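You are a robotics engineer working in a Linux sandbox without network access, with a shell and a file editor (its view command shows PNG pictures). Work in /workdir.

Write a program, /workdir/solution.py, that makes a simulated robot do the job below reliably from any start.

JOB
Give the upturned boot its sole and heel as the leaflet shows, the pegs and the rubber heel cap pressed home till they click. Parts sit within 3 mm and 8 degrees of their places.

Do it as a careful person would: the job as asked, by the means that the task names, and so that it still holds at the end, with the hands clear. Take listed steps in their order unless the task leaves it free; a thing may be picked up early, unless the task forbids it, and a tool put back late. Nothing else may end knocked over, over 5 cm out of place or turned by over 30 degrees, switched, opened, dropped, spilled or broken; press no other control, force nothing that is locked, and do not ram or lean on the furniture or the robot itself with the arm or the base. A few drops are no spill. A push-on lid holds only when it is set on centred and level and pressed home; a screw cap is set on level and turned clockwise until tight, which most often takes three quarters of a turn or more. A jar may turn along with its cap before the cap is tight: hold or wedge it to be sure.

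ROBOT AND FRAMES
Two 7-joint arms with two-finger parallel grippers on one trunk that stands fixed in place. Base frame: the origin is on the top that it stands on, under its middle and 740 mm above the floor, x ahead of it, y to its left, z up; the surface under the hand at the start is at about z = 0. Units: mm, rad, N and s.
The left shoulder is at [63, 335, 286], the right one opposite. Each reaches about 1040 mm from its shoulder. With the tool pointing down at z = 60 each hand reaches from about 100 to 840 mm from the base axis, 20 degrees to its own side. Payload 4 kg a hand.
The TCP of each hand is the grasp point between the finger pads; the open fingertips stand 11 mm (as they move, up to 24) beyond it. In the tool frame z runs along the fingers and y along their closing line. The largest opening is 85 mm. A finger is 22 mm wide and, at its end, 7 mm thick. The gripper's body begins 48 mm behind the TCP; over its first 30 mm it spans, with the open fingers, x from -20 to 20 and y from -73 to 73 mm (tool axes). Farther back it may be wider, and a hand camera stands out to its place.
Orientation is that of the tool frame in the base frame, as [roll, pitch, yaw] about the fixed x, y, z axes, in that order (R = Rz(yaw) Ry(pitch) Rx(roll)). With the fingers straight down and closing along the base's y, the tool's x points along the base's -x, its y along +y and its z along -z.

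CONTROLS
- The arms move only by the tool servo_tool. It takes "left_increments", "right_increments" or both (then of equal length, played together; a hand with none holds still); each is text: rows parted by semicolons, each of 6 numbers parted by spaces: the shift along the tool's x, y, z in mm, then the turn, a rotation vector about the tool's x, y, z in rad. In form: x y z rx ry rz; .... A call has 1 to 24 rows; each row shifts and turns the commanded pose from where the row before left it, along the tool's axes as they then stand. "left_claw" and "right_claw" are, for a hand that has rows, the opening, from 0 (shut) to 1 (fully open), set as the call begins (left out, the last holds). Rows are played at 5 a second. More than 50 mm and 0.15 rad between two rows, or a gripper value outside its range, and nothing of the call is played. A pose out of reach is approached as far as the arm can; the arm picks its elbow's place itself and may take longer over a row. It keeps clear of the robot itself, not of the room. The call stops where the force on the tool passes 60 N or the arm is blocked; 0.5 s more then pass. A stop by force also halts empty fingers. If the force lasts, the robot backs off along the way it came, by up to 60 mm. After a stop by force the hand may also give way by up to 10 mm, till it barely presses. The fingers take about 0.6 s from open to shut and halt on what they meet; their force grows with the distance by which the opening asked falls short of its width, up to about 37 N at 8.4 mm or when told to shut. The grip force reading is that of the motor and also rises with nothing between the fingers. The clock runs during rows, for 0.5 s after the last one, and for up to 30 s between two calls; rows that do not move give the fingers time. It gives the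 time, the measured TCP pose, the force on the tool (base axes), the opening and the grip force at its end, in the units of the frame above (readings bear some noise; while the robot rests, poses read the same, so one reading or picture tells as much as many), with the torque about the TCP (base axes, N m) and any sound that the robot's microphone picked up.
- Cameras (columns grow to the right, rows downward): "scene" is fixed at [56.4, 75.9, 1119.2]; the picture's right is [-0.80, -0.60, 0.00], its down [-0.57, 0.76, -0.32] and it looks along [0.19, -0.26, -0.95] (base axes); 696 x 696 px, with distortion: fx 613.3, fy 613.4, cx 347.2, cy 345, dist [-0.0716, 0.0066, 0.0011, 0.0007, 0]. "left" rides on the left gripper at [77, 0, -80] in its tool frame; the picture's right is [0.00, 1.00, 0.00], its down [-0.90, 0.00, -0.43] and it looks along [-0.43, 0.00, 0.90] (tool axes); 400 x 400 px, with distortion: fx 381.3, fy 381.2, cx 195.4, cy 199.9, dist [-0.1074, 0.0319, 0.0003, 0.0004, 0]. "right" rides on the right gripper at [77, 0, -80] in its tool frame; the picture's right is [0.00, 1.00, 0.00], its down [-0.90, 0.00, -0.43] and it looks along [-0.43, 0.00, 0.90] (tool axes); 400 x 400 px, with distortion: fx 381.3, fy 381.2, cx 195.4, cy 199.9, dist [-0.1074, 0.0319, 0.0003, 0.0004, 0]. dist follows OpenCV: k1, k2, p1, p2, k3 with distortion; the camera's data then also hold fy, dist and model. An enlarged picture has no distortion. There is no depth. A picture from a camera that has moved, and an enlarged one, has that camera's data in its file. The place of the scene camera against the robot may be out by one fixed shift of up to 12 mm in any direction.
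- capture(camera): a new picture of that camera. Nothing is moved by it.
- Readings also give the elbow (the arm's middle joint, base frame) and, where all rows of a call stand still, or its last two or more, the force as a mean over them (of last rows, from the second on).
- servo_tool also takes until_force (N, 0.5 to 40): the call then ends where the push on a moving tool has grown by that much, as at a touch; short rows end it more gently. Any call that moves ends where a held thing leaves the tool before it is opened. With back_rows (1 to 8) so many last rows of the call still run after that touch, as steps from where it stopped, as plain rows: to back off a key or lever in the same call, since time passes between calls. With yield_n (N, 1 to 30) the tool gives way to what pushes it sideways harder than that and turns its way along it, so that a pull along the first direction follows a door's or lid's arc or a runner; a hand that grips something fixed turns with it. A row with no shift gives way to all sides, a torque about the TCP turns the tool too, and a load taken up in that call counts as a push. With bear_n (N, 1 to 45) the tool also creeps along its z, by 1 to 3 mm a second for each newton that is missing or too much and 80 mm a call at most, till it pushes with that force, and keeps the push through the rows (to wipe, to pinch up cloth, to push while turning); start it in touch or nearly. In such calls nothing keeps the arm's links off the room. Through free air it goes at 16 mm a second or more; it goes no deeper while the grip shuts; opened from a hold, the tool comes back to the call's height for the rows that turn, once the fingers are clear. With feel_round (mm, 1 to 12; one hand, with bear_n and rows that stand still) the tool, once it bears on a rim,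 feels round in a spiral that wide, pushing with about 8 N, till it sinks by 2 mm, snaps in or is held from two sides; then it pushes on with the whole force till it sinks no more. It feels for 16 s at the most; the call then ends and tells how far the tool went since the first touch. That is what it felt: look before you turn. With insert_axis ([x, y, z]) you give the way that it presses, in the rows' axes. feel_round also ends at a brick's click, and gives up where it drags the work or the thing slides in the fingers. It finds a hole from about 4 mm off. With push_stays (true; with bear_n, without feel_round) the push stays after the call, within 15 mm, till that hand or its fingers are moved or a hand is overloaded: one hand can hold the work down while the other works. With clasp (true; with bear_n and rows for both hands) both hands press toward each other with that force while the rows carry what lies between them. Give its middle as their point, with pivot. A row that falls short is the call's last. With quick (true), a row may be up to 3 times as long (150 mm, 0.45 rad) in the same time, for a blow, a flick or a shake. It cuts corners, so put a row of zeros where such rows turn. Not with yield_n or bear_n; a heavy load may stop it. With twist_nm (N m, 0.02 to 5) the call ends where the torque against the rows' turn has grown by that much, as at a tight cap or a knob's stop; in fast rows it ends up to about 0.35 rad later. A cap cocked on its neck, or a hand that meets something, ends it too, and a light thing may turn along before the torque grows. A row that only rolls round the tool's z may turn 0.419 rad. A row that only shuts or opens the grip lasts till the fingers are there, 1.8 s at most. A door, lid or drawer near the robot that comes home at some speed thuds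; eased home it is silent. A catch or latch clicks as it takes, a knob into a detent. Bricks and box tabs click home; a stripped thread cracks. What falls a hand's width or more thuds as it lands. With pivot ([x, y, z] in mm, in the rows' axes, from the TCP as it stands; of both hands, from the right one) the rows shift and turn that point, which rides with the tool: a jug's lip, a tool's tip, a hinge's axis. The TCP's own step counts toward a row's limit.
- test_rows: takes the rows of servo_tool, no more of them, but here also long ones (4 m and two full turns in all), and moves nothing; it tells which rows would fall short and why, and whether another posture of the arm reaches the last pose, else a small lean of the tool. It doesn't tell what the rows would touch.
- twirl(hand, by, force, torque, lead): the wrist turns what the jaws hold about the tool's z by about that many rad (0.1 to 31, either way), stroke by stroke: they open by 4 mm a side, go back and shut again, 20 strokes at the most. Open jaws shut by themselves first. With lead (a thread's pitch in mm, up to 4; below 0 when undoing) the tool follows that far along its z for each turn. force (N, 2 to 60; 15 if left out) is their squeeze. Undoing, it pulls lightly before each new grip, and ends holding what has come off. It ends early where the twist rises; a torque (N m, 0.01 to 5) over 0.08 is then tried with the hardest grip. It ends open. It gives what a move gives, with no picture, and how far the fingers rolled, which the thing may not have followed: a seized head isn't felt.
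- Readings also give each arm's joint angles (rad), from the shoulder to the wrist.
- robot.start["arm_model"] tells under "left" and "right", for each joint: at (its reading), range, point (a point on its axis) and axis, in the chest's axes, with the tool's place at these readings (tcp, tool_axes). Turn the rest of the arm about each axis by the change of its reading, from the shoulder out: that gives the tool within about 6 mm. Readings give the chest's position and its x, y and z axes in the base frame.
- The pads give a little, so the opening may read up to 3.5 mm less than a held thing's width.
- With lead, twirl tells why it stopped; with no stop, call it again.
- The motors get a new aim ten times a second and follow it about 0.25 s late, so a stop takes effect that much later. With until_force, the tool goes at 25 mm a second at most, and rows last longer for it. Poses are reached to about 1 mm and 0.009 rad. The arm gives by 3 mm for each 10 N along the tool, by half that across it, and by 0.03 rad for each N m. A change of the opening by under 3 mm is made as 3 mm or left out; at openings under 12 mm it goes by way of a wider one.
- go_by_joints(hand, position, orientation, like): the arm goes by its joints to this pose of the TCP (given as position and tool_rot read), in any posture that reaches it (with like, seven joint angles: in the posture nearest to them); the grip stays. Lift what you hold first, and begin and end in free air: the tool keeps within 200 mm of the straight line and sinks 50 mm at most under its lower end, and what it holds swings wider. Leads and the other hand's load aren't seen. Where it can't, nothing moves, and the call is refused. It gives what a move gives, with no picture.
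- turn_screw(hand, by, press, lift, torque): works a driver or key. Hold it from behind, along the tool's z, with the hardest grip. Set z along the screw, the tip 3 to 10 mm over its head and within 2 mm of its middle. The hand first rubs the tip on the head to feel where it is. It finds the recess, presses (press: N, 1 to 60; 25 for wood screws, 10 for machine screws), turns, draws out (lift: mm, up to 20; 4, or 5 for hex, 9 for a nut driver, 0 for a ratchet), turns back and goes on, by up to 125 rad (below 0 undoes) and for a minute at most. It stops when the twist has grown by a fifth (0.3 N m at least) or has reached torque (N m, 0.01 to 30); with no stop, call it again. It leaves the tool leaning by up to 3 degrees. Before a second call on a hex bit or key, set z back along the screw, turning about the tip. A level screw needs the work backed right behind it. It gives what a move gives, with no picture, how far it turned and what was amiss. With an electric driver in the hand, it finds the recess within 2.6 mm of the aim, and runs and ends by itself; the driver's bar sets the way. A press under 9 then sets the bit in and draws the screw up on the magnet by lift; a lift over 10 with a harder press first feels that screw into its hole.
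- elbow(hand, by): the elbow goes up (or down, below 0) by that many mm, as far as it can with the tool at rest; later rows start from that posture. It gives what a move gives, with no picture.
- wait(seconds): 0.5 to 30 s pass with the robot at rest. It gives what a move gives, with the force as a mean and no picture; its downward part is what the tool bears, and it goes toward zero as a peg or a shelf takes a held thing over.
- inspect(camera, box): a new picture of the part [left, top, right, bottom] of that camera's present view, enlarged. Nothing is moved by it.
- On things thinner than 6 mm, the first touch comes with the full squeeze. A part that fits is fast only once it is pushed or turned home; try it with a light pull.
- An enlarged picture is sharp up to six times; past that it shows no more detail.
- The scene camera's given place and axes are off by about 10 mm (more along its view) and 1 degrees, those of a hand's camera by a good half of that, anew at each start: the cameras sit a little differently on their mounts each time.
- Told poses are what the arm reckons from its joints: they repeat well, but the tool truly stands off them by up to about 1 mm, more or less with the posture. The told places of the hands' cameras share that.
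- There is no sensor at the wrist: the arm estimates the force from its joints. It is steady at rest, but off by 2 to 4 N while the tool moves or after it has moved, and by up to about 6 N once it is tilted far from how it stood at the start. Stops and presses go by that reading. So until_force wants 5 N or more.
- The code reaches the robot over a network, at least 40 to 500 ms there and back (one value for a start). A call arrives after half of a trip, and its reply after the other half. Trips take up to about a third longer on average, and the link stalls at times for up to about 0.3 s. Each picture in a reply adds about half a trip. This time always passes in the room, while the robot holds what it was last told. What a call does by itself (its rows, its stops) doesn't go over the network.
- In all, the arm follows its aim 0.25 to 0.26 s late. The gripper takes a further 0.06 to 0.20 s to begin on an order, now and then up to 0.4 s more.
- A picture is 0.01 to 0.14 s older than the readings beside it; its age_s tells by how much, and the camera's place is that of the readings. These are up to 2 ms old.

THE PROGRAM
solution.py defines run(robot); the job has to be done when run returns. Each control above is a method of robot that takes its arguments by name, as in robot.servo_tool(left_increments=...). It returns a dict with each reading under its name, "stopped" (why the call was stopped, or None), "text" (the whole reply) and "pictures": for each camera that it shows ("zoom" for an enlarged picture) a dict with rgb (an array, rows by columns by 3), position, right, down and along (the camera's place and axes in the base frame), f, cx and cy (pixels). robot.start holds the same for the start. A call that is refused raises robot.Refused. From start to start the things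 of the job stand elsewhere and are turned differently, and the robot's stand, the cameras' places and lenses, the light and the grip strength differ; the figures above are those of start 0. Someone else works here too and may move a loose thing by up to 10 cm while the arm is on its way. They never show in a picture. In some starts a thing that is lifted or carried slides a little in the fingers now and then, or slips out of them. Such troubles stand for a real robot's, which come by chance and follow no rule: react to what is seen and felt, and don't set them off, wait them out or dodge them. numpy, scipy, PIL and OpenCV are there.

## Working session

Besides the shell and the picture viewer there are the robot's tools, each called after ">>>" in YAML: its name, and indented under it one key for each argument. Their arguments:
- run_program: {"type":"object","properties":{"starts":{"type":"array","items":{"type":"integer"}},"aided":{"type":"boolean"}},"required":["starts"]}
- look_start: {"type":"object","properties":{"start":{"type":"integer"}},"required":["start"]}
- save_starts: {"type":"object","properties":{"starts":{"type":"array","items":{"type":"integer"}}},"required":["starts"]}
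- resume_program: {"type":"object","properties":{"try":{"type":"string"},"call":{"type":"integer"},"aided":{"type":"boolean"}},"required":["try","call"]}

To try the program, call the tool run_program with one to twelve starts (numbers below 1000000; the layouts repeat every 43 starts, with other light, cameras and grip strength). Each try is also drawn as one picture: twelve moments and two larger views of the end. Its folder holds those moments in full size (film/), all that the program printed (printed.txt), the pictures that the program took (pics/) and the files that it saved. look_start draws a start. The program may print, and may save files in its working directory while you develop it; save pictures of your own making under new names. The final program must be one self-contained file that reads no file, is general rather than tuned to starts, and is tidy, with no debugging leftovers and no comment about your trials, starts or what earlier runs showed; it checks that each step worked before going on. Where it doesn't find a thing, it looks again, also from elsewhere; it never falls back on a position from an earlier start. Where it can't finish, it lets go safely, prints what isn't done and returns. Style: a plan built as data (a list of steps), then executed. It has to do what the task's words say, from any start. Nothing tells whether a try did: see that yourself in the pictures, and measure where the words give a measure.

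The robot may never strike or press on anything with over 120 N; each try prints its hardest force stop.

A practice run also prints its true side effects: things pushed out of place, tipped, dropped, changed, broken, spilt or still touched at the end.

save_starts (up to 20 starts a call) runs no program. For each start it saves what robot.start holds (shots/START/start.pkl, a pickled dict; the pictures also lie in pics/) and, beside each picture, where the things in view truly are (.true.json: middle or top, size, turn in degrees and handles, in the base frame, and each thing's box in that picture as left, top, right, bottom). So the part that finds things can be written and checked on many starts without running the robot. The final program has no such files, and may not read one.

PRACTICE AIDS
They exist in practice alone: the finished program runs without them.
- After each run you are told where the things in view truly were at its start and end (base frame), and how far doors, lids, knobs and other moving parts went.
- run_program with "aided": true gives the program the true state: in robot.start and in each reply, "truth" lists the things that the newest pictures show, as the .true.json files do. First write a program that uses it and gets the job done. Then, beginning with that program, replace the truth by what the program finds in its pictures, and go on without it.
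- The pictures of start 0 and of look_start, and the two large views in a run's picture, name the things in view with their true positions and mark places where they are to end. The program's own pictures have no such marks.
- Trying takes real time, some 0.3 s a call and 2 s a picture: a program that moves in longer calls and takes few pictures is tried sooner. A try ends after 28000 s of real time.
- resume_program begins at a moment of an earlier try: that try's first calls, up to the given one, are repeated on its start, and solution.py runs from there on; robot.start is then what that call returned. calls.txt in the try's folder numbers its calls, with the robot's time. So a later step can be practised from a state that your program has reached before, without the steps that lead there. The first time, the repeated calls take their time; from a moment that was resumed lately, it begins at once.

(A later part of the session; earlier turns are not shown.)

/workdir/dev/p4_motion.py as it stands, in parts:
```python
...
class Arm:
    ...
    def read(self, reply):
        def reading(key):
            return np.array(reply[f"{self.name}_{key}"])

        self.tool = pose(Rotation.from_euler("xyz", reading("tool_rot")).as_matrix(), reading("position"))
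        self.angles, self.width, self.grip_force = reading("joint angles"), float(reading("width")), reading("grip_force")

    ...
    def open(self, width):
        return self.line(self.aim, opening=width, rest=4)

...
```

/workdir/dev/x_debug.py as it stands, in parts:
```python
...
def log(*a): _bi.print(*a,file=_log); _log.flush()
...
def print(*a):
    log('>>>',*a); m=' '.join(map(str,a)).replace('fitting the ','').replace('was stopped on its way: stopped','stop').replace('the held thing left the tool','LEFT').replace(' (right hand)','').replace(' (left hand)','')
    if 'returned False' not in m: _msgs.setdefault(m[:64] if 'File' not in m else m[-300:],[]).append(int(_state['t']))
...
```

```bash
cd /workdir; cat dev/p5*.py dev/p6*.py
```

```text
# --------------------------------------------------------------------------------------------------------- workbench

SURVEY = [("left", move(400, 130, 470) @ downward(0, 10 * DEGREE)),
          ("right", move(310, -280, 470) @ downward(0, 20 * DEGREE)),
          ("left", move(330, 230, 470) @ downward(-90 * DEGREE, 12 * DEGREE)),
          ("right", move(330, -120, 470) @ downward(0, 10 * DEGREE)),
          ("left", move(250, 100, 470) @ downward(40 * DEGREE, 20 * DEGREE)),
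          ("right", move(300, -60, 470) @ downward(60 * DEGREE, 25 * DEGREE))]
# Yaw against the arm's own direction, pitch and distance of the views by which a camera is trued on the boot: three of
# the far ones first, then the near ones, which are like those at work.
FAR_VIEWS = [(0, 25, 300), (0, -5, 220), (-75, 45, 240), (0, 50, 240), (75, 25, 220), (-40, 30, 240), (40, 0, 240)]
NEAR_VIEWS = [(-140, 0, 150), (-90, 25, 160), (-45, 0, 145), (0, 30, 160), (45, 0, 145), (90, 25, 160), (140, 0, 150)]
TABLE_GRID = np.array(list(product(np.arange(-240.0, 640, 80), np.arange(-680.0, 700, 80), [10.0])))
VIEW_DOUBT = doubt(0.3, 0.3, 0.3, 0.002, 0.002, 0.002)      # between two poses of an arm


class Bench:
    """The two arms and what they know of the table."""

    def __init__(self, robot):
        self.robot = robot
        self.left, self.right = Arm(robot, "left"), Arm(robot, "right")
        self.arms = {"left": self.left, "right": self.right}
        self.room = Room([self.left.linkage.shoulder, self.right.linkage.shoulder])
        for arm, other in ((self.left, self.right), (self.right, self.left)):
            arm.room, arm.other = self.room, other
        self.boots = {}         # the boot's pose as each arm measures it
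        self.overviews = []
        self.unseen = TABLE_GRID
        self.searched = []      # where the part that is being looked for is not
        self.active = self.right

    def take_in(self, picture):
        """Learns the boot's place and the room's bounds from a wide picture, and keeps it for finding parts."""
        picture.lens.learn_hue(picture)
        self.overviews.append(picture)
        if self.room.boot is None:
            for hint in spot(BOOT, picture, SEAT_HEIGHT + 5, count=1):
                found = fit(BOOT, [picture], hint.pose, doubt(10, 10, 10, 0.01, 0.01, 0.1), 6)
                if hint.score > 0.55 and found.support > 0.7:
                    self.room.boot = found.pose
        self.room.note(picture)
        clear, inside = picture.sample(cv2.erode(picture.clear, np.ones((25, 25)), borderValue=0), TABLE_GRID[:, None])
        rays = np.linspace(TABLE_GRID, picture.camera[:3, 3], 16)[1:]
        unhidden = self.room.body_distance(rays.reshape(-1, 3)).reshape(15, -1).min(0) > 0
        seen = TABLE_GRID[(clear[:, 0] > 0.9) & inside[:, 0] & unhidden]
        self.unseen = self.unseen[length(self.unseen[:, None] - seen).min(1, initial=99) > 1]
        return picture

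    def explore(self, near):
        """Looks at the nearest stretch of table that has not been seen lately. Tells whether there was one."""
        places = self.unseen[self.room.distance(self.unseen) > -25]
        if len(places):
            nearest = places[np.argmin(length(places - near))]
            self.unseen = self.unseen[length(self.unseen - nearest) > 90]
            arm = self.view(places[length(places - nearest) < 170].mean(0), 380) or self.view(nearest, 300)
            if arm:
                self.take_in(arm.look())
        return len(places) > 0

    def survey(self):
        """Looks over the table from high up. Tells whether the boot and the leaflet were found."""
        for arm in self.arms.values():
            arm.lens.learn_hue(arm.first_view)
        for index, (name, tool) in enumerate(SURVEY):
            arm = self.arms[name]
            if index < 3 or self.room.leaflet is None:
                if arm.route(tool) is None:
                    self.make_way(arm, tool[:3, 3])
                arm.travel(tool)
                self.take_in(arm.look())
        for arm in self.arms.values():
            self.room.note(arm.first_view)
        return self.room.leaflet is not None

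    def make_way(self, arm, *places):
        """Parks the other arm well away from the places where an arm is going to work."""
        self.active, idle = arm, arm.other

        def distance(angles):
            balls = idle.balls(angles, idle.width)
            rods = [(place * [1, 1, 0], place * [1, 1, 0] + 700 * UP) for place in places]
            rods += [(top, arm.linkage.shoulder + 400 * UP) for _, top in rods]
            return min(np.min(rod_distance(balls[:, :3], *rod) - balls[:, 3]) for rod in rods)

        choices = [(min(distance(idle.angles), 260), None)]
        for yaw, (reach, height, pitch) in product(np.arange(-120, 121, 15), ((270, 330, 0), (380, 660, 40))):
            tool = move(*idle.linkage.shoulder[:2], height, yaw=yaw * DEGREE) @ move(reach) @ downward(0, pitch * DEGREE)
            angles = idle.posture(tool, 25) if choices[0][0] < 240 else None
            if angles is not None:
                choices.append((min(distance(angles), 260) - 12 * np.abs(angles - idle.angles).max() - 10, tool))
        for _, tool in sorted(choices, key=lambda choice: -choice[0]):
            if tool is None:
                return
            if idle.route(tool):
                return idle.travel(tool)

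    def view(self, point, distance, arms=None):
        """Brings a camera to look at a point. Gives its arm, or None."""
        def effort(arm):
            return abs(length(point[:2] - arm.linkage.shoulder[:2]) - 350) + 120 * (arm is not self.active)

        for arm in sorted(arms or self.arms.values(), key=effort):
            self.make_way(arm, point)
            if arm.view(point, distance):
                return arm
        return None

    def true_camera(self, arm):
        """Measures the boot from several sides, which tells both its pose and how the camera sits on the hand."""
        boot, sightings = self.room.boot, []
        self.make_way(arm, boot[:3, 3], apply(boot, 2 * BOOT.middle))
        outward = np.arctan2(*(boot[:2, 3] - arm.linkage.shoulder[:2])[::-1])
        for view in FAR_VIEWS + NEAR_VIEWS:
            near, (yaw, pitch, distance) = view in NEAR_VIEWS, view
            middle = apply(boot, (40, 0, 0) if near else BOOT.middle)
            tool = arm.viewpoint(middle, distance, outward + yaw * DEGREE, pitch * DEGREE)
            if near != (len(sightings) >= 3) or arm.posture(tool) is None or arm.route(tool) is None:
                continue
            arm.travel(tool)
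            picture = arm.look()
            hints = [] if near else spot(BOOT, picture, middle[2], middle, 30, count=1)
            guess, spread = hints[0].pose if hints else boot, 3 if near else 10
            found = fit(BOOT, [picture], guess, doubt(spread, spread, spread, 0.03, 0.03, 0.05), 4 if near else 6)
            if found.support > 0.75:
                sightings.append((picture.told, inverse(picture.camera) @ found.pose, found.doubt + VIEW_DOUBT))
                boot, arm.lens.error = reconcile(sightings, boot)
                self.room.boot = boot
        self.boots[arm.name] = boot
        return len(sightings) >= 5


def reconcile(sightings, boot):
    """The pose of the level boot and the error of the camera's mount that agree best with sightings of the boot."""
    about = move(*BOOT.middle)

    def unpack(values):
        return move(*values[:3], yaw=values[3]), nudge(values[4:])

    def misfits(values):
        frame, error = unpack(values)
        parts = [np.linalg.solve(np.linalg.cholesky(spread), gap(told @ error @ seen @ about, frame @ about))
                 for told, seen, spread in sightings]
        return np.concatenate(parts + [values[4:] / np.repeat([6, 0.01], 3), [(values[2] - SEAT_HEIGHT) / 0.7]])

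    start = np.r_[boot[:3, 3], heading(boot), np.zeros(6)]
    return unpack(least_squares(misfits, start, x_scale=[1, 1, 1, 0.01] + [1] * 3 + [0.01] * 3).x)


# ----------------------------------------------------------------------------------------------------- finding parts

# shape is the part as it shows; side is 1 where it lies right way up and -1 where it lies upside down.
Sighting = namedtuple("Sighting", "shape side pose doubt pictures")
PEDESTAL = 17.0         # height at which the small parts are laid out


def corners(shape, frame, margin):
    """The corners of a box round a posed shape."""
    points = shape.edges(shape.middle + [300, 0, 100])[0]
    return apply(frame, list(product(*zip(points.min(0) - margin, points.max(0) + margin))))


def tilted(shape, frame, **angles):
    return frame @ move(*shape.middle, **angles) @ move(*-shape.middle)


def guesses(shape, level):
    """Poses, with their doubts, in which a plate may lie where its colour was seen."""
    if shape is PEG_BLOCK:
        yield level, doubt(5, 5, 0.3, 0.005, 0.005, 0.1)
    elif shape.arched:
        for pitch, yaw in product((0, -0.3, 0.3), (0, np.pi)):
            yield tilted(shape, level, yaw=yaw, pitch=pitch), doubt(10, 10, 15, 0.25, 0.25, 0.1)
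    else:
        yield level, doubt(5, 5, 10, 0.01, 0.01, 0.1)
        for roll, pitch in ((0, 0), (0.3, 0), (-0.3, 0), (0, 0.3), (0, -0.3)):
            yield tilted(shape, level, roll=roll, pitch=pitch), doubt(5, 5, 10, 0.2, 0.2, 0.2)


def readings(shape, picture, point, radius):
    """The ways in which a loose part may lie near a point, by the colours in a picture."""
    if shape is PEG:
        for (outline, placing), spread in zip(PEG_OUTLINES, (doubt(8, 4, 4, 0.1, 0.05, 0.01), doubt(4, 4, 5, 0.01, 0.01, 0.01))):
            for hint in spot(outline, picture, point[2] + outline.top - 10, point, radius):
                yield from [Sighting(PEG, 1, hint.pose @ placing, spread, [])] * (hint.score > 0.3)
    else:
        for side in (1, -1) if shape.arched else (1,):
            model = shape if side > 0 else shape.reshaped(1, side)
            for hint in spot(model, picture, point[2], point, radius, count=2):
                if hint.score > 0.3:
                    yield from (Sighting(model, side, *guess, []) for guess in guesses(model, hint.pose))


def recognise(room, shape, picture, point, radius):
    """The reading of a picture that its edges bear out best, or None. The likelier readings come first."""
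    best, support = None, 0.7
    for reading in readings(shape, picture, point, radius):
        found = fit(reading.shape, [picture], reading.pose, reading.doubt, 3 + shape.size / 30)
        overhang = shape.size / 2 if len(shape.holes) else 3
        if found.support > support and room.bears(apply(found.pose, reading.shape.inner), overhang):
            best, support = reading._replace(pose=found.pose), found.support + (0.03 if shape.arched else 0.12)
        if support > 0.93:
            break
    return best


def examine(bench, arm, shape, point):
    """Looks for a loose part near a point, and measures it in an enlarged picture. Gives the sighting or None."""
    rough = recognise(bench.room, shape, bench.take_in(arm.look()), point, 50 if point[2] < 100 else 90)
    if rough is None:
        return None
    picture = arm.look(corners(rough.shape, rough.pose, 10))
    spread = rough.doubt + doubt(0, 0, 0, 0.02, 0.02, 0)
    found = fit(rough.shape, [picture], rough.pose, spread, 3)
    ray = picture.camera[:3, 3] - apply(found.pose, rough.shape.middle)
    sunk = max(2 - apply(found.pose, rough.shape.inner)[:, 2].min(), 0)
    frame = move(*sunk * ray / ray[2]) @ found.pose
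    return rough._replace(pose=frame, doubt=spread, pictures=[picture]) if found.support > 0.6 else None


def with_side(found):
    """The sighting of a small plate that has tumbled, with the side that it shows: the shank's back has no rib, the
    cap's has holes, and a lift's outline is not quite the same on both sides."""
    shape, _, frame, spread, pictures = found
    if shape is SHANK:
        over = relief(pictures[0], frame @ move(z=2.5), 15, 4.3) < 0.02
    elif shape is CAP:
        over = relief(pictures[0], frame @ move(HOLES[0][0], 0, CAP.top), 1.5, 18) > 0.07
    elif shape in (BROWN_LIFT, CREAM_LIFT, RED_LIFT):
        right, wrong = (fit(model, pictures, frame, spread, 2).misfit for model in (shape, shape.reshaped(1, -1)))
        over = wrong < 0.85 * right
    else:
        over = False
    return found._replace(shape=shape.reshaped(1, -1), side=-1) if over else found


def leads(bench, shape, places):
    """Points where a plate may lie: the given ones, then what pictures hint at, with new pictures as they run out."""
    height = PEDESTAL + shape.thickness if 40 < shape.size < 100 else max(shape.top, 12)
    read, faint = [], []
    yield from places
    while True:
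        unread = [picture for picture in bench.overviews if picture not in read]
        if unread:
            read.append(unread[-1])
            hints = [hint for hint in spot(shape, unread[-1], height) if hint.score > 0.3]
            faint = sorted(faint + [hint for hint in hints if hint.score <= 0.6], key=lambda hint: hint.score)[-5:]
            yield from (apply(hint.pose, shape.middle) for hint in hints if hint.score > 0.6)
        elif faint:
            yield apply(faint.pop().pose, shape.middle)
        elif not bench.explore(places[0] if places else bench.room.boot[:3, 3]):
            return


def search(bench, shape, points):
    """Looks closely at one point after another until a loose part is found. Gives its sighting or None."""
    for point in points:
        new = all(shape is not sought or length(point - other) > 45 for sought, other in bench.searched)
        if new and bench.room.distance(point[None])[0] > -25:
            arm = bench.view(point, 190 + 0.55 * shape.size)
            bench.searched.append((shape, point))
            found = arm and examine(bench, arm, shape, point)
            if found:
                return found
    return None


def above_block(points):
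    return points[..., 2] > 14


def peg_in_block(bench):
    """The sighting of a peg that stands in the block, or None."""
    block = search(bench, PEG_BLOCK, leads(bench, PEG_BLOCK, []))
    if block is None:
        return None
    picture, slots = block.pictures[-1], [block.pose @ move(x, 0, 4.0) for x in (-40, 0, 40)]
    likeness = picture.likeness(PEG.colour)
    slots = [slot for slot in slots if picture.sample(likeness, apply(slot, PEG.inner[12:])[:, None])[0].mean() > 0.25]
    slot = max(slots, key=lambda slot: length(slot[:3, 3] - bench.right.linkage.shoulder), default=None)
    return None if slot is None else Sighting(PEG, 1, slot, doubt(1, 1, 0.7, 0.015, 0.015, 0.01), [])


def locate(bench, shape, places, mistakes):
    """Finds a loose part, first at the places where it was last known to be, but not where it was mistaken twice."""
    bench.searched = [(shape, place) for place in mistakes if np.sum(length(mistakes - place) < 45) > 1]
    if shape is PEG:
        found = (search(bench, PEG, places) or peg_in_block(bench)
                 or search(bench, PEG, leads(bench, PEG_OUTLINES[0][0], places)))
    else:
        found = search(bench, shape, leads(bench, shape, places))
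    if found is None:
        mistakes.clear()
        bench.unseen = TABLE_GRID
        raise Trouble("it was not found")
    return found
```

```bash
cd /workdir; cat dev/x_exp.py; cat dev/x_debug.py; grep -n "PEG" dev/p2*.py; cat dev/lg.sh; cat dev/ed.py
```

```text
def fetch(f):
    for _ in range(4):
        try:
            f.recover()
            if f.held is None:
                f.found=locate(f.bench,PEG,[],[]); f.places=[np.zeros(3)]; f.pick(); f.slot=f.found.pose; f.g0=f.slot@inverse(f.held)
            f.misses=0; return f.bring()
        except Trouble as t: print(t)
def experiment(robot):
    b,plan=restore(robot,'060_start31','peg 1')
    f=Fitter(b,plan[0])
    for mode,k,depth in [('fast',14,8),('fast',4,8),('quick',30,10),('fast',2,8),('fast',14,10),('quick',30,8)]:
        seat=fetch(f); arm=f.arm; grasp=seat@inverse(f.held); arm.clicked=False; slot,g0=f.slot,f.g0
        tool=f.feel_in(seat)@inverse(f.held); inward=unit((arm.linkage.shoulder-tool[:3,3])[:2])
        r=arm.line(move(*0.4*7*inward,-depth)@tool,k,rest=1,**({'quick':True} if mode=='quick' else {}))
        _bi.print(arm.name,mode,k,depth,arm.clicked,(arm.tool-tool)[:3,3].round(1),r[arm.name+'_ft_force'],r['stopped'])
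        arm.line(raised(tool,arm.tool[2,3]-tool[2,3]),2,rest=2)
        if arm.clicked:
            arm.open(15); arm.glide(grasp,4); arm.open(0); f.held=inverse(arm.tool)@seat; arm.line(raised(grasp,30),3)
        else:
            arm.line(raised(tool,30),3); f.measure(); t=g0.copy(); t[:2,3]+=(slot-(t@f.held))[:2,3]
            arm.travel(raised(t,30)); arm.line(raised(t,0),2,until_force=6); arm.open(15); arm.line(g0); arm.open(0); f.held=inverse(arm.tool)@slot; arm.line(raised(g0,45),8)


# ---- development harness
import warnings as _w; _w.simplefilter('ignore')
import pickle as _pk, time as _time, traceback as _tb, builtins as _bi
np.set_printoptions(linewidth=200, suppress=True, precision=2)
_log=open('log.txt','w'); _state={'t':0,'calls':0}; _sum=[]
def log(*a): _bi.print(*a,file=_log); _log.flush()
_msgs={}
def print(*a):
    log('>>>',*a); m=' '.join(map(str,a)).replace('fitting the ','').replace('was stopped on its way: stopped','stop').replace('the held thing left the tool','LEFT').replace(' (right hand)','').replace(' (left hand)','')
    if 'returned False' not in m: _msgs.setdefault(m[:64] if 'File' not in m else m[-300:],[]).append(int(_state['t']))
def show(T): return '(%.2f %.2f %.2f | %.2f %.2f %.2f)'%(*T[:3,3],*np.degrees(Rotation.from_matrix(T[:3,:3]).as_euler('xyz')))
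_NAME={id(v):k for k,v in list(globals().items()) if isinstance(v,(Plate,Peg))}
_pics=[]; _fits=[]; _rooms=[]
_pinit=Picture.__init__
def _init(self,data,lens,tool=None,width=None,*a,**k):
    _pinit(self,data,lens,tool,width,*a,**k); self.n=len(_pics)
    _pics.append(dict(data=data,tool=tool,width=width,error=lens.error.copy(),hue=lens.table_hue.copy()))
Picture.__init__=_init
_fit=fit
def fit(shape,picture,guess,guess_doubt,*a,**k):
    f=_fit(shape,picture,guess,guess_doubt,*a,**k)
    _fits.append((_NAME.get(id(shape)),[p.n for p in picture],guess,guess_doubt,tuple(f),[p.lens.error.copy() for p in picture],a[0] if a else 4))
    g=gap(guess@move(*shape.middle),f.pose@move(*shape.middle))
    log('   fit%d %s p%s %s sup %.2f moved %s'%(len(_fits)-1,_NAME.get(id(shape)),[p.n for p in picture],show(f.pose),f.support,g*[1,1,1,57.3,57.3,57.3]))
    return f
_call=Arm.call
def _c(self,control,**a):
    try: r=_call(self,control,**a)
    except Refusal as e:
        print('refused'); log('  REFUSED',e,show(self.tool),self.angles,{k:np.round(v,2) for k,v in a.items() if k in ('position','orientation','like')}); raise
    self._last=(control,a,r); _state['t']=r['t']; _state['calls']+=1; return r
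Arm.call=_c
def _wrap(name):
    f=getattr(Arm,name)
    def g(self,target,*a,**k):
        try: return f(self,target,*a,**k)
        finally:
            if hasattr(self,'_last'):
                c,aa,r=self._last; e=gap(target,self.tool)
                extra=' '.join(l for l in r['text'].split('\n') if not l.startswith(('left_','right_','left joints','right joints','chest','t:','stopped')))
                log('  %s %s t%.0f #%d %s err %s w%.1f/%.0f F%s %s %s %s'%(self.name[0],name,r['t'],_state['calls']+len(_pics)-2,target[:3,3].round(1),e*[1,1,1,57.3,57.3,57.3],self.width,r[self.name+'_grip_force'],np.round(r[self.name+'_ft_force']),{a:(round(float(b),1) if np.isscalar(b) else '') for a,b in k.items() if a!='rest'} or '',(r['stopped'] or '')[:150],extra))
    setattr(Arm,name,g)
_wrap('line'); _wrap('travel')
_route=Arm.route
def _ro(self,target):
    t=_time.time(); r=_route(self,target)
    if r is None or len(r)>3 or _time.time()-t>2: log('   route',self.name,r and len(r),'cpu %.1f'%(_time.time()-t))
    if r is None: _pk.dump((dict(vars(self.room)),{a.name:(a.aim,a.angles,a.width,a.load) for a in (self,self.other)},self.name,target),open('noroute%d.pkl'%min(len(_rooms),3),'wb')); _rooms.append(0)
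    return r
Arm.route=_ro
def _dumpstate(b,name):
    st=dict(call=_state['calls']+len(_pics)-2+_state.get('offset',0),room=dict(vars(b.room)),boots=b.boots,active=b.active.name,unseen=b.unseen,
        overviews=[(_pics[p.n]['data'],'left' if p.lens is b.left.lens else 'right',p.tool,p.width,p.clear.astype(np.float16)) for p in b.overviews],
        arms={n:dict(aim=a.aim,barred=a.barred,lens=dict(vars(a.lens))) for n,a in b.arms.items()})
    _states[name]=st; return st['call']
_states={}
_finit=Fitter.__init__
def _fi(self,bench,step):
    log('STEP',step.name,'call',_dumpstate(bench,step.name)); _finit(self,bench,step)
Fitter.__init__=_fi
def _fa(_f):
    def g(self):
        r=_f(self)
        if not r: print(self.step.name+': attempt returned False')
        return r
    return g
PLAN=[s._replace(work=_fa(s.work)) for s in PLAN]
_fin=Fitter.feel_in
def _fe(self,seat):
    p=_fin(self,seat); d=(p-seat)[:2,3]; log('  depth %.1f'%(seat[2,3]+self.step.entry-(self.arm.tool@self.held)[2,3]))
    if length(d)>0: print(self.step.name+': probe %s'%d.round(1))
    return p
Fitter.feel_in=_fe
_cg=Fitter.choose_grip
def _cgw(self):
    t=_time.time(); out=_cg(self); log('  grip',out[0].name,show(out[1].tool),'pitch',out[1].pitch,'cost %.1f'%out[1].cost,'side',self.found.side,'cpu %.1f'%(_time.time()-t)); return out
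Fitter.choose_grip=_cgw
for _n in ('set_down','press'):
    def _w(self,_f=getattr(Fitter,_n),_n=_n):
        print(self.step.name+': '+_n); return _f(self)
    setattr(Fitter,_n,_w)
class _Proxy:
    def __init__(s,robot,start): s._r=robot; s.start=start
    def __getattr__(s,k): return getattr(s._r,k)
def restore(robot,run,name):
    states,start=_pk.load(open(f'/workdir/runs/{run}/states.pkl','rb')); st=states[name]
    b=Bench(_Proxy(robot,start)); vars(b.room).update(st['room']); b.boots=st['boots']; b.active=b.arms[st['active']]; b.unseen=st['unseen']
    for n,a in b.arms.items():
        if n+'_position' in robot.start: a.read(robot.start)
        a.aim=st['arms'][n]['aim']; a.barred=st['arms'][n]['barred']; vars(a.lens).update(st['arms'][n]['lens'])
    for data,n,tool,width,clear in st['overviews']:
        p=Picture(data,b.arms[n].lens,tool,width); p.clear=np.float32(clear); b.overviews.append(p)
    for a in b.arms.values(): a.call('wait',seconds=0.5)
    _state['start']=start
    return b,PLAN[[s.name for s in PLAN].index(name):]
def auto(robot,*runs):
    best=[]
    for run in runs:
        states,start=_pk.load(open(f'/workdir/runs/{run}/states.pkl','rb'))
        for name,st in states.items():
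            best.append((sum(length(np.array(robot.start[n+'_position'])-st['arms'][n]['aim'][:3,3]) for n in ('left','right') if n+'_position' in robot.start),run,name))
    d,run,name=min(best); _bi.print(run,name,round(d,1))
    return restore(robot,run,name)
ATTEMPTS=7
_run=globals().get('experiment',run)
def run(robot):
    t=_time.time()
    try: _run(robot)
    except Exception: print(_tb.format_exc()[-700:])
    _pk.dump((_pics,_fits),open('debug.pkl','wb')); _pk.dump((_states,_state.get('start',dict(robot.start))),open('states.pkl','wb')); _bi.print(' | '.join('%s @%d%s'%(m,ts[0],'x%d'%len(ts) if len(ts)>1 else '') for m,ts in _msgs.items()))
15:PEG_LENGTH, PEG_RADIUS, PEG_CHAMFER, PEG_DEPTH = 34.5, 3.0, 1.2, 8.0
16:PEG_TOP = PEG_LENGTH - PEG_DEPTH
97:    size = top = PEG_LENGTH
98:    middle = PEG_LENGTH / 2 * UP
99:    inner = np.outer(np.arange(2, PEG_LENGTH - 1), UP)
106:        heights = np.outer(np.linspace(2, PEG_LENGTH - 2, 26), UP)
107:        points = [heights + PEG_RADIUS * side, heights - PEG_RADIUS * side]
110:        for end, sign in ((0, -1), (PEG_LENGTH, 1)):
113:            face = end * UP + (PEG_RADIUS - PEG_CHAMFER) * spokes
114:            shoulder = (end - sign * PEG_CHAMFER) * UP + PEG_RADIUS * spokes
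125:PEG_BLOCK = Plate(rounded_box(0, 0, 140, 40, 0.5), 16.0, Colour(0.125, 0.155, 0.03, 0.05))
126:PEG = Peg()
127:LYING = move(-PEG_LENGTH / 2, 0, PEG_RADIUS, pitch=np.pi / 2)       # a peg's pose when it lies on the origin
129:PEG_OUTLINES = [(Plate(rounded_box(0, 0, PEG_LENGTH, 6, 1), PEG_RADIUS, PEG.colour), LYING),
130:                (Plate(rounded_box(0, 0, 7, 7, 3.5), 25.0, PEG.colour), move())]
#!/bin/sh
# lg.sh RUN_startN 'step regex' [max lines]
awk -v p="$2" '/^STEP/{on=($0~p)} on' /workdir/runs/$1/log.txt | sed -e 's/stopped in row/row/; s/(right hand)//; s/(left hand)//; s/; the commanded pose.*line, as[a-z ]*//; s/; the commanded pose is now the measured one//; s/the force on the tool changed by as much as was asked/FORCE/; s/  */ /g; s/{.until_force.: \([0-9]*\).0}/u\1/' | cut -c1-${4:-210} | head -${3:-60}
def sub(f,a,b):
    import glob
    f=glob.glob(f'/workdir/dev/{f}*.py')[0]
    s=open(f).read(); assert s.count(a)==1,(f,a,s.count(a)); open(f,'w').write(s.replace(a,b))
```

```bash
cd /workdir; ls runs | tail -20; cat /tmp/h.py; grep -n "def open_hole" -A14 dev/p3*.py; cat dev/x_drop.py
```

```text
059_start12
059_start16
059_start17
059_start19
059_start2
059_start21
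059_start23
059_start28
059_start29
059_start30
059_start4
059_start9
060_start31
060_start32
060_start34
060_start35
061_start31
062_start31
063_start31
064_start31
import re,glob,sys
for f in sorted(glob.glob('/workdir/runs/%s_*/log.txt'%sys.argv[1])):
    L=open(f).read().split('\n'); step=None; out=[]
    for i,l in enumerate(L):
        if l.startswith('STEP'): step=l[5:].split(' call')[0]
        if l.startswith('  depth') and 'peg' in step:
            hs=[]; k=0; prev=[m for m in L[i-3:i] if 'F[' in m]; base=float(re.search(r'F\[\s*\S+\s+\S+\s+(\S+?)\]',prev[-2])[1]); g=re.search(r' w\S+/(\d+)',prev[-1])[1]
            for m in L[i+1:i+9]:
                if "20.0" not in m: break
                e=re.search(r'err \[\s*(\S+)\s+(\S+)\s+(\S+)',m); F=re.search(r'F\[\s*\S+\s+\S+\s+(\S+?)\]',m)
                hs.append('%.1f%s'%(-float(e[3]),'*' if 'snap' in m else '')); k+=1
            out.append('g%s '%g+' '.join(hs))
    print(f.split('/')[-2][9:],' | '.join(out[:3]))
229:def open_hole(picture, frame):
230-    """Whether a picture shows an empty peg hole at the origin of a frame."""
231-    circle = np.array([(np.cos(angle), np.sin(angle), 0) for angle in np.arange(12) * np.pi / 6])
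232-    inside, around = np.median(picture.sample(picture.shades, apply(frame, [1.2 * circle, 7 * circle]))[0][..., 2], axis=1)
233-    return inside < around - 0.8
234-
235-
236-def spot(shape, picture, height, near=None, radius=0.0, count=3):
237-    """The best places for a level shape whose top is at a height, by colour: anywhere in the picture, or near a point."""
238-    cell = max(0.8, shape.size / 100)
239-    margin = shape.size / 2 + 12
240-    likeness = picture.likeness(shape.colour)
241-    if near is None:
242-        extent = picture.ground(cv2.blur(likeness, (3, 3)) > 0.4, height)[:, :2]
243-        if len(extent) < 8:


# ---- forced drops (practice only)
_DROP=dict(p=0.0,names='',flip='shank|sole|lift|cap')
_truth={}
class _Spy:
    def __init__(s,r): s._r=r
    def __getattr__(s,k):
        v=getattr(s._r,k)
        if k not in ('capture','inspect'): return v
        def f(**a):
            r=v(**a); t=r.get('truth')
            if t is not None: _truth['now']=t['things'] if isinstance(t,dict) and 'things' in t else t
            return r
        return f
def _true(step):
    key='peg' if step.shape is PEG else step.name
    try: return ' '.join('%s y%d t%d'%(t['centre'],t['yaw'],t['tilt']) for t in _truth.get('now',[]) if key in t['name'] and 'block' not in t['name'])
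    except Exception as e: return str(_truth.get('now'))[:200]
_bring=Fitter.bring
def _br(self):
    arm=self.arm; rng=_truth['rng']
    if not hasattr(self,'_dropped'):
        self._dropped=True
        if rng.random()<_DROP['p'] and __import__('re').search(_DROP['names'],self.step.name):
            def travel(target):
                del arm.travel
                route=arm.route(target)
                if route is None: return arm.travel(target)
                stops=[arm.angles]+[s.angles for s in route]; u=rng.uniform(0.1,0.85)*len(route); k=int(u)
                for s in route[:k]: arm.travel(s.tool)
                tool=arm.linkage.forward(stops[k]+(u-k)*(stops[k+1]-stops[k]))[0]
                t2=raised(tool,15)@move(0,0,0,*rng.normal(0,0.25,2))
                arm.travel(t2 if arm.posture(t2,8) is not None and arm.route(t2) else tool)
                arm.open(max(arm.width,self.grip.width)+14); arm.open(max(self.grip.width-self.grip.squeeze,0))
                log('  FORCED DROP at',show(arm.tool)); raise Trouble('drop')
            arm.travel=travel
    try: return _bring(self)
    finally: vars(arm).pop('travel',None)
Fitter.bring=_br
_cg0=Fitter.choose_grip
def _cg1(self):
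    log('  TRUTH',_true(self.step),'| found',apply(self.found.pose,self.found.shape.middle).round(0),'side',self.found.side); return _cg0(self)
Fitter.choose_grip=_cg1
def experiment(robot):
    _truth['rng']=np.random.default_rng(int(abs(robot.start['pictures']['left']['rgb'].astype(int).sum()))+_DROP.get('seed',0))
    bench=Bench(_Spy(robot)); prepare(bench); bad=[]
    for step in PLAN:
        fitter,undone=execute(bench,[step])
        if undone:
            bad.append(step.name); log('FAILED',step.name)
            try:
                fitter.recover()
                if fitter.held is not None: fitter.set_down()
            except Trouble: pass
            if step.shape is PEG: bench.room.pegs.append(step.seat[:2,3])
    _bi.print('FAILED:',bad)
_locate=locate
def locate(bench,shape,places,mistakes):
    f=_locate(bench,shape,places,mistakes)
    if _truth.get('flip') is shape:
        _truth['flip']=None; log('  PRETEND OVER'); return f._replace(side=-1)
    return f
_fi0=Fitter.__init__
def _fi1(self,bench,step):
    _fi0(self,bench,step)
    if _DROP.get('flip') and __import__('re').search(_DROP['flip'],step.name) and step.work is not Fitter.square_up and 'align' not in step.name: _truth['flip']=step.shape
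Fitter.__init__=_fi1
_sd=Fitter.set_down
def _sd1(self):
    self.tumbled=True; return _sd(self)
Fitter.set_down=_sd1
```

```bash
cd /workdir; cat > /tmp/ly.py <<'E'
import re,glob
for f in sorted(glob.glob('/workdir/runs/0[3-6]*/log.txt')):
    L=open(f).read().split('\n'); step=None; cur=[]; steps=[]
    for l in L:
        if l.startswith('STEP'): step=l[5:].split(' call')[0]; cur=[]; steps.append((step,cur))
        elif step and 'peg' in step:
            m=re.match(r'  grip (\w+) \((.*)\) pitch (\S+)',l)
            if m:
                v=[float(x) for x in m[2].replace('|','').split()]
                R=abs(abs(v[3])-180)<0.1 and abs(abs(v[4])-abs(float(m[3])))<0.1
                cur.append(('S' if R else 'LY')+m[3])
            if l.startswith('>>>'): cur.append(re.sub(r'.*: ','',l)[:22])
            if 'snap' in l: cur.append('SNAP')
    for s,c in steps:
        if any(x.startswith('LY') for x in c): print(f.split('/')[-2],s,' / '.join(c)[:330])
E
python3 /tmp/ly.py | tail -30
```

```text
041_start18 peg 3 S-10 / the held thing left th / press / LY10 / the fingers met someth / press / LY-20 / SNAP
041_start25 peg 2 S0 / attempt returned False / press / LY60 / the held thing left th / press / >>> refused / the left hand did not  / press / >>> refused / the left hand did not  / press / >>> refused / the left hand did not  / press / LY-32 / probe [1.4 0. ] / attempt returned False / press / SNAP
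041_start36 peg 3 S0 / the held thing left th / press / LY0 / >>> refused / SNAP
041_start37 peg 2 S0 / attempt returned False / press / LY0 / attempt returned False / press / >>> refused / it was not found / press / S0 / it does not lie where  / press / >>> refused / it was not found / press / S0 / it does not lie where  / press / S0 / it does not lie where  / peg 2, peg 3, steel sh
045_start25 peg 3 LY-10 / >>> refused / the held thing left th / LY0 / >>> refused / attempt returned False / S0 / it does not lie where  / LY0 / set_down / attempt returned False / LY-10 / the left arm has no fr / the left arm has no fr / set_down / attempt returned False
046_start25 peg 3 S0 / probe [-1.4  0. ] / press / attempt returned False / LY-20 / >>> refused / press / attempt returned False / LY-20 / >>> refused / SNAP
059_start17 peg 3 S-10 / press / attempt returned False / press / it was not found / press / LY0 / it does not lie where  / press / LY0 / it does not lie where  / press / S0 / it does not lie where  / press / LY0 / it does not lie where  / press / LY0 / it does not lie where  / peg 3, steel shank, co
059_start21 peg 1 S0 / the held thing left th / LY0 / >>> refused / the held thing left th / S0 / SNAP
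059_start21 peg 3 LY32 / set_down / attempt returned False / LY20 / >>> refused / SNAP
060_start31 peg 1 S0 / press / attempt returned False / S0 / press / attempt returned False / S0 / press / attempt returned False / LY45 / set_down / >>> refused / attempt returned False / LY-10 / the right arm has no f / LY-10 / the right arm has no f / LY-10 / the right arm has no f
060_start31 peg 2 LY-10 / >>> refused / press / attempt returned False / LY0 / press / attempt returned False / LY0 / press / attempt returned False / no hand can take it wh / no hand can take it wh / no hand can take it wh / no hand can take it wh
```

```bash
cd /workdir; dev/lg.sh 059_start21 'peg 3' 50 200
```

```text
STEP peg 3 call 144
 r travel t324 #146 [127.4 -39.4 166.5] err [ 0.14 -0.1 0.74 -0.07 -0. -0.07] w14.8/0 F[ 0. -1. 0.] 
 r line t326 #147 [127.4 -39.4 166.5] err [ 0.14 -0.03 0.53 -0.07 -0. -0.07] w84.7/0 F[ 0. -1. 1.] {'opening': 85.0} 
 fit48 PEG_BLOCK p[45] (145.29 -27.23 -0.18 | -0.00 -0.02 126.27) sup 0.99 moved [ 0.41 -0.16 -0.18 -0. -0.02 0.27]
 fit49 PEG_BLOCK p[46] (145.31 -27.23 -0.40 | 0.56 -0.55 126.20) sup 0.99 moved [-0.17 -0.17 -0.22 0.56 -0.53 -0.06]
 r travel t337 #152 [178.7 233.6 104.8] err [ 0.21 0.42 -0.03 0.15 -0.23 -0.17] w84.7/0 F[ 0. -3. -0.] 
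 fit50 PEG p[47] (187.28 253.00 -0.92 | -2.23 89.64 140.03) sup 0.79 moved [ 5.81 0.37 -0.63 -4.26 -0.36 -0. ]
 fit51 PEG p[47] (198.80 244.12 1.27 | -1.90 89.84 140.09) sup 0.47 moved [ 3.68 -0.58 1.88 -3.99 -0.16 0. ]
 fit52 PEG p[47] (181.16 258.30 1.71 | 0.05 0.58 36.00) sup 0.64 moved [-0.28 -1.3 -0.29 0.05 0.58 -0. ]
 fit53 PEG p[47] (161.11 270.71 1.79 | 0.16 0.03 36.01) sup 0.49 moved [-3.95 0.74 -0.21 0.16 0.03 0.01]
 fit54 PEG p[47] (178.10 260.78 0.91 | -0.02 1.53 36.00) sup 0.79 moved [-0.49 -0.82 -1.09 -0.02 1.53 -0. ]
 fit55 PEG p[48] (187.29 253.17 -0.61 | -0.56 88.82 141.57) sup 1.00 moved [-0.56 -0.18 0.1 0.13 -0.82 0. ]
 grip right (-22.19 0.00 25.54 | 0.00 -58.00 180.00) pitch 32 cost 0.0 side 1 cpu 0.2
 r travel t342 #155 [186.9 253.6 67.1] err [ 0.49 -0.11 -0.02 -0.04 -0.12 0.03] w84.7/0 F[-1. 0. -2.] 
 r line t344 #156 [186.9 253.6 67.1] err [ 0.45 -0.17 0.19 -0.04 -0.12 0.03] w14.8/0 F[-1. 0. -2.] {'opening': 15.0} 
 fit56 PEG p[48, 49] (187.32 253.05 -0.08 | -0.15 87.15 141.95) sup 1.00 moved [ 1.53 0.2 -0.31 0.03 -1.68 0. ]
 r line t346 #158 [178.9 259.6 48.1] err [ 0.63 0.05 -0.2 0.03 -0.25 0.1 ] w14.8/0 F[2. 0. 1.] u15 
 r line t349 #159 [168.1 268. 26.5] err [ 0.14 0.09 0.07 0.03 -0.25 0.1 ] w14.8/0 F[ 0. -1. -1.] u8 
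 r line t351 #160 [168.1 268. 26.5] err [ 0.08 0.07 -0.09 0.03 -0.13 0.1 ] w6.1/27 F[-1. -0. -2.] {'opening': 3.0} 
 r line t353 #161 [168.1 268. 71.5] err [-0.24 -0.26 -0.32 0.06 -0.25 0.05] w6.1/26 F[1. 0. 0.] 
 fit57 PEG p[50] (187.73 252.17 46.03 | -0.39 87.78 141.30) sup 0.90 moved [-0.93 -0. -0.37 0.47 0.52 -0.03]
>>> peg 3: set_down
 r travel t355 #163 [160. 240. 87.5] err [-0.26 -0.32 -0.05 -0.18 0.09 -0.14] w6.1/26 F[ 0. -1. -1.] 
 r line t359 #164 [160. 240. 27.5] err [-0.12 0.22 0.27 -0.15 0.09 -0.09] w6.1/26 F[ 0. -2. 1.] u7 
 r line t360 #165 [160. 240. 27.5] err [-0.1 0.16 0.4 -0.15 0.09 -0.09] w14.8/0 F[ 0. -2. 1.] {'opening': 15.1} 
 r line t362 #166 [188.2 218. 88.2] err [ 0.49 -0.41 0.12 -0.21 0.09 -0.09] w14.8/0 F[-1. -3. -1.] 
>>> peg 3: attempt returned False
 r line t364 #167 [188.2 218. 123.2] err [ 0.29 -0.06 0.23 -0.15 0.03 -0.09] w14.8/0 F[ 1. -1. -0.] u15 
 r travel t372 #169 [ 439.9 -330. 660. ] err [-0.55 0.3 0.19 0.02 -0.01 -0.13] w14.8/0 F[-1. -2. 0.] 
 l travel t376 #170 [291.5 236.3 219.7] err [-0.05 0.09 0.02 -0.17 0.11 -0.1 ] w85.1/0 F[5. 1. 1.] 
 l travel t385 #172 [157.6 211.3 115.4] err [-0.28 0.24 0.07 0.21 -0.12 0. ] w85.1/0 F[3. 1. 2.] 
 fit58 PEG p[52] (178.74 223.72 -0.34 | -1.91 89.50 140.04) sup 0.93 moved [ 3.19 0.21 -0.05 -3.95 -0.5 0. ]
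 fit59 PEG p[53] (178.79 223.86 -0.34 | -0.48 88.68 141.29) sup 1.00 moved [-0.25 -0.18 0.05 0.18 -0.81 0. ]
 grip left (-22.38 0.00 5.10 | 0.00 -70.00 180.00) pitch 20 cost 0.0 side 1 cpu 1.1
 l travel t406 #176 [188.1 216.8 68.8] err [-0.18 -0.2 -0.03 -0.18 -0.23 -0.02] w85.1/0 F[ 2. -1. 0.] 
 l line t408 #177 [188.1 216.8 68.8] err [-0.31 -0.21 -0.08 -0.18 -0.23 -0.02] w15.2/0 F[ 2. -1. -0.] {'opening': 15.0} 
 fit60 PEG p[53, 54] (179.11 223.79 -0.15 | -0.02 88.09 141.76) sup 0.99 moved [ 1.92 0.04 -0.42 0. -0.6 0.01]
 l line t410 #179 [182.7 220.9 49.2] err [ 0.29 -0.23 -0.1 -0.02 -0.2 -0.03] w15.2/0 F[ 2. -3. -0.] u15 
 l line t412 #180 [175.7 226.5 26.9] err [ 0.33 0.15 0.49 0.04 -0.08 -0.03] w15.2/0 F[ 3. -2. 2.] u8 
 l line t414 #181 [175.7 226.5 26.9] err [ 0.1 0.05 0.51 0.04 -0.08 -0.03] w5.5/26 F[ 3. -2. 2.] {'opening': 3.0} 
 l line t416 #182 [175.7 226.5 71.9] err [ 0.13 -0.26 -0.24 0.05 -0.25 -0.03] w5.5/26 F[ 2. -0. -1.] 
 fit61 PEG p[55] (178.91 223.15 46.19 | 1.81 88.48 143.81) sup 1.00 moved [-0.56 0.37 0.11 -0.21 0.22 0.04]
>>> refused
 REFUSED the left arm refused a move: it found no way there; nothing moved (175.70 226.60 189.60 | -179.79 -21.77 141.92) [-0.15 0.24 -0.98 2.23 0.14 1.16 2.87] {'position': array([338.85, 238.44, 221
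 l line t421 #185 [181.1 222. 196.7] err [-0.42 0.36 0.13 0.13 0.13 0.09] w5.5/27 F[ 1. 0. -2.] 
 l line t423 #186 [188.7 217.9 203.8] err [-0.29 -0.29 -0.44 -0.05 0.14 0.14] w5.5/26 F[-1. -0. -2.] 
 l line t424 #187 [198.6 214.4 210.6] err [-0.03 -0.14 -0.83 -0. -0.02 0.16] w5.5/26 F[ 1. -1. -1.] 
 l line t426 #188 [210.9 211.7 216.7] err [ 0.27 -0.37 -0.01 -0.04 -0. -0.17] w5.5/26 F[ 0. -1. -3.] 
 l line t427 #189 [225.4 210.3 221.8] err [-0.19 0.35 -0.46 -0.31 0. -0.08] w5.5/26 F[-0. -3. -3.] 
 l line t429 #190 [241.8 210.4 225.6] err [-0.33 -0.02 -0.14 0. -0.13 -0.05] w5.5/26 F[-2. -1. -1.] 
```

```bash
cd /workdir
for r in 05 060; do for f in runs/${r}*/log.txt; do g=$(awk '/^STEP peg 1/{on=1} on' $f | grep -m1 "'opening': 0" | grep -o "w[0-9.]*/[0-9]*" ); echo "$(echo $f | sed 's/.*start//; s/\/.*//'):${g#*/}"; done; done | sort -u -t: -k1,1n | tr '\n' ' '; python3 /tmp/h.py 059
```

```text
2:33 4:31 9:38 12:25 16:35 17:43 19:27 20: 21:26 22: 23:42 26: 28:22 29:31 30:30 31:21 32:42 34:23 35:37 37: 12 g25 4.4 6.2 6.6 3.9* | g25 4.9 6.5 8.4 6.0* | g25 6.2 7.8 9.7 6.9 5.4*
16 g35 4.3 6.1 4.8* | g36 4.9 3.9* | g35 4.3 6.4 5.0*
17 g42 5.0 6.6 5.7* | g42 4.6 6.6 5.1* | g42 5.8 8.4 11.1 13.4 15.1 16.1
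19 g27 4.7 6.5 8.4 7.0* | g27 5.0 3.6* | g27 5.5 6.5 8.2 7.0*
2 g32 4.3 3.9* | g32 4.5 4.0* | g32 4.2 6.0 7.9 6.6*
21 g26 4.9 6.9 8.9 7.4* | g26 5.2 7.1 9.1 7.8* | g27 1.3 1.4*
23 g42 3.7 5.8 4.5* | g42 4.3 6.3 5.2* | g42 5.0 7.2 5.6*
28 g21 4.8 6.2 7.7 5.0* | g21 4.2 6.4 6.7 5.1* | g21 4.2 5.3 4.0*
29 g31 4.8 6.7 5.5* | g31 4.5 6.4 5.4* | g31 4.1 2.9*
30 g30 5.1 6.3 8.2 6.8* | g30 4.8 6.5 8.4 7.2* | g30 5.4 7.0 8.7 7.3*
4 g32 4.5 6.4 5.0* | g32 4.6 6.5 5.4* | g32 5.1 3.7*
9 g38 5.3 6.6 8.5 7.1* | g38 5.0 6.7 8.7 7.3* | g38 4.9 6.8 5.2*
```

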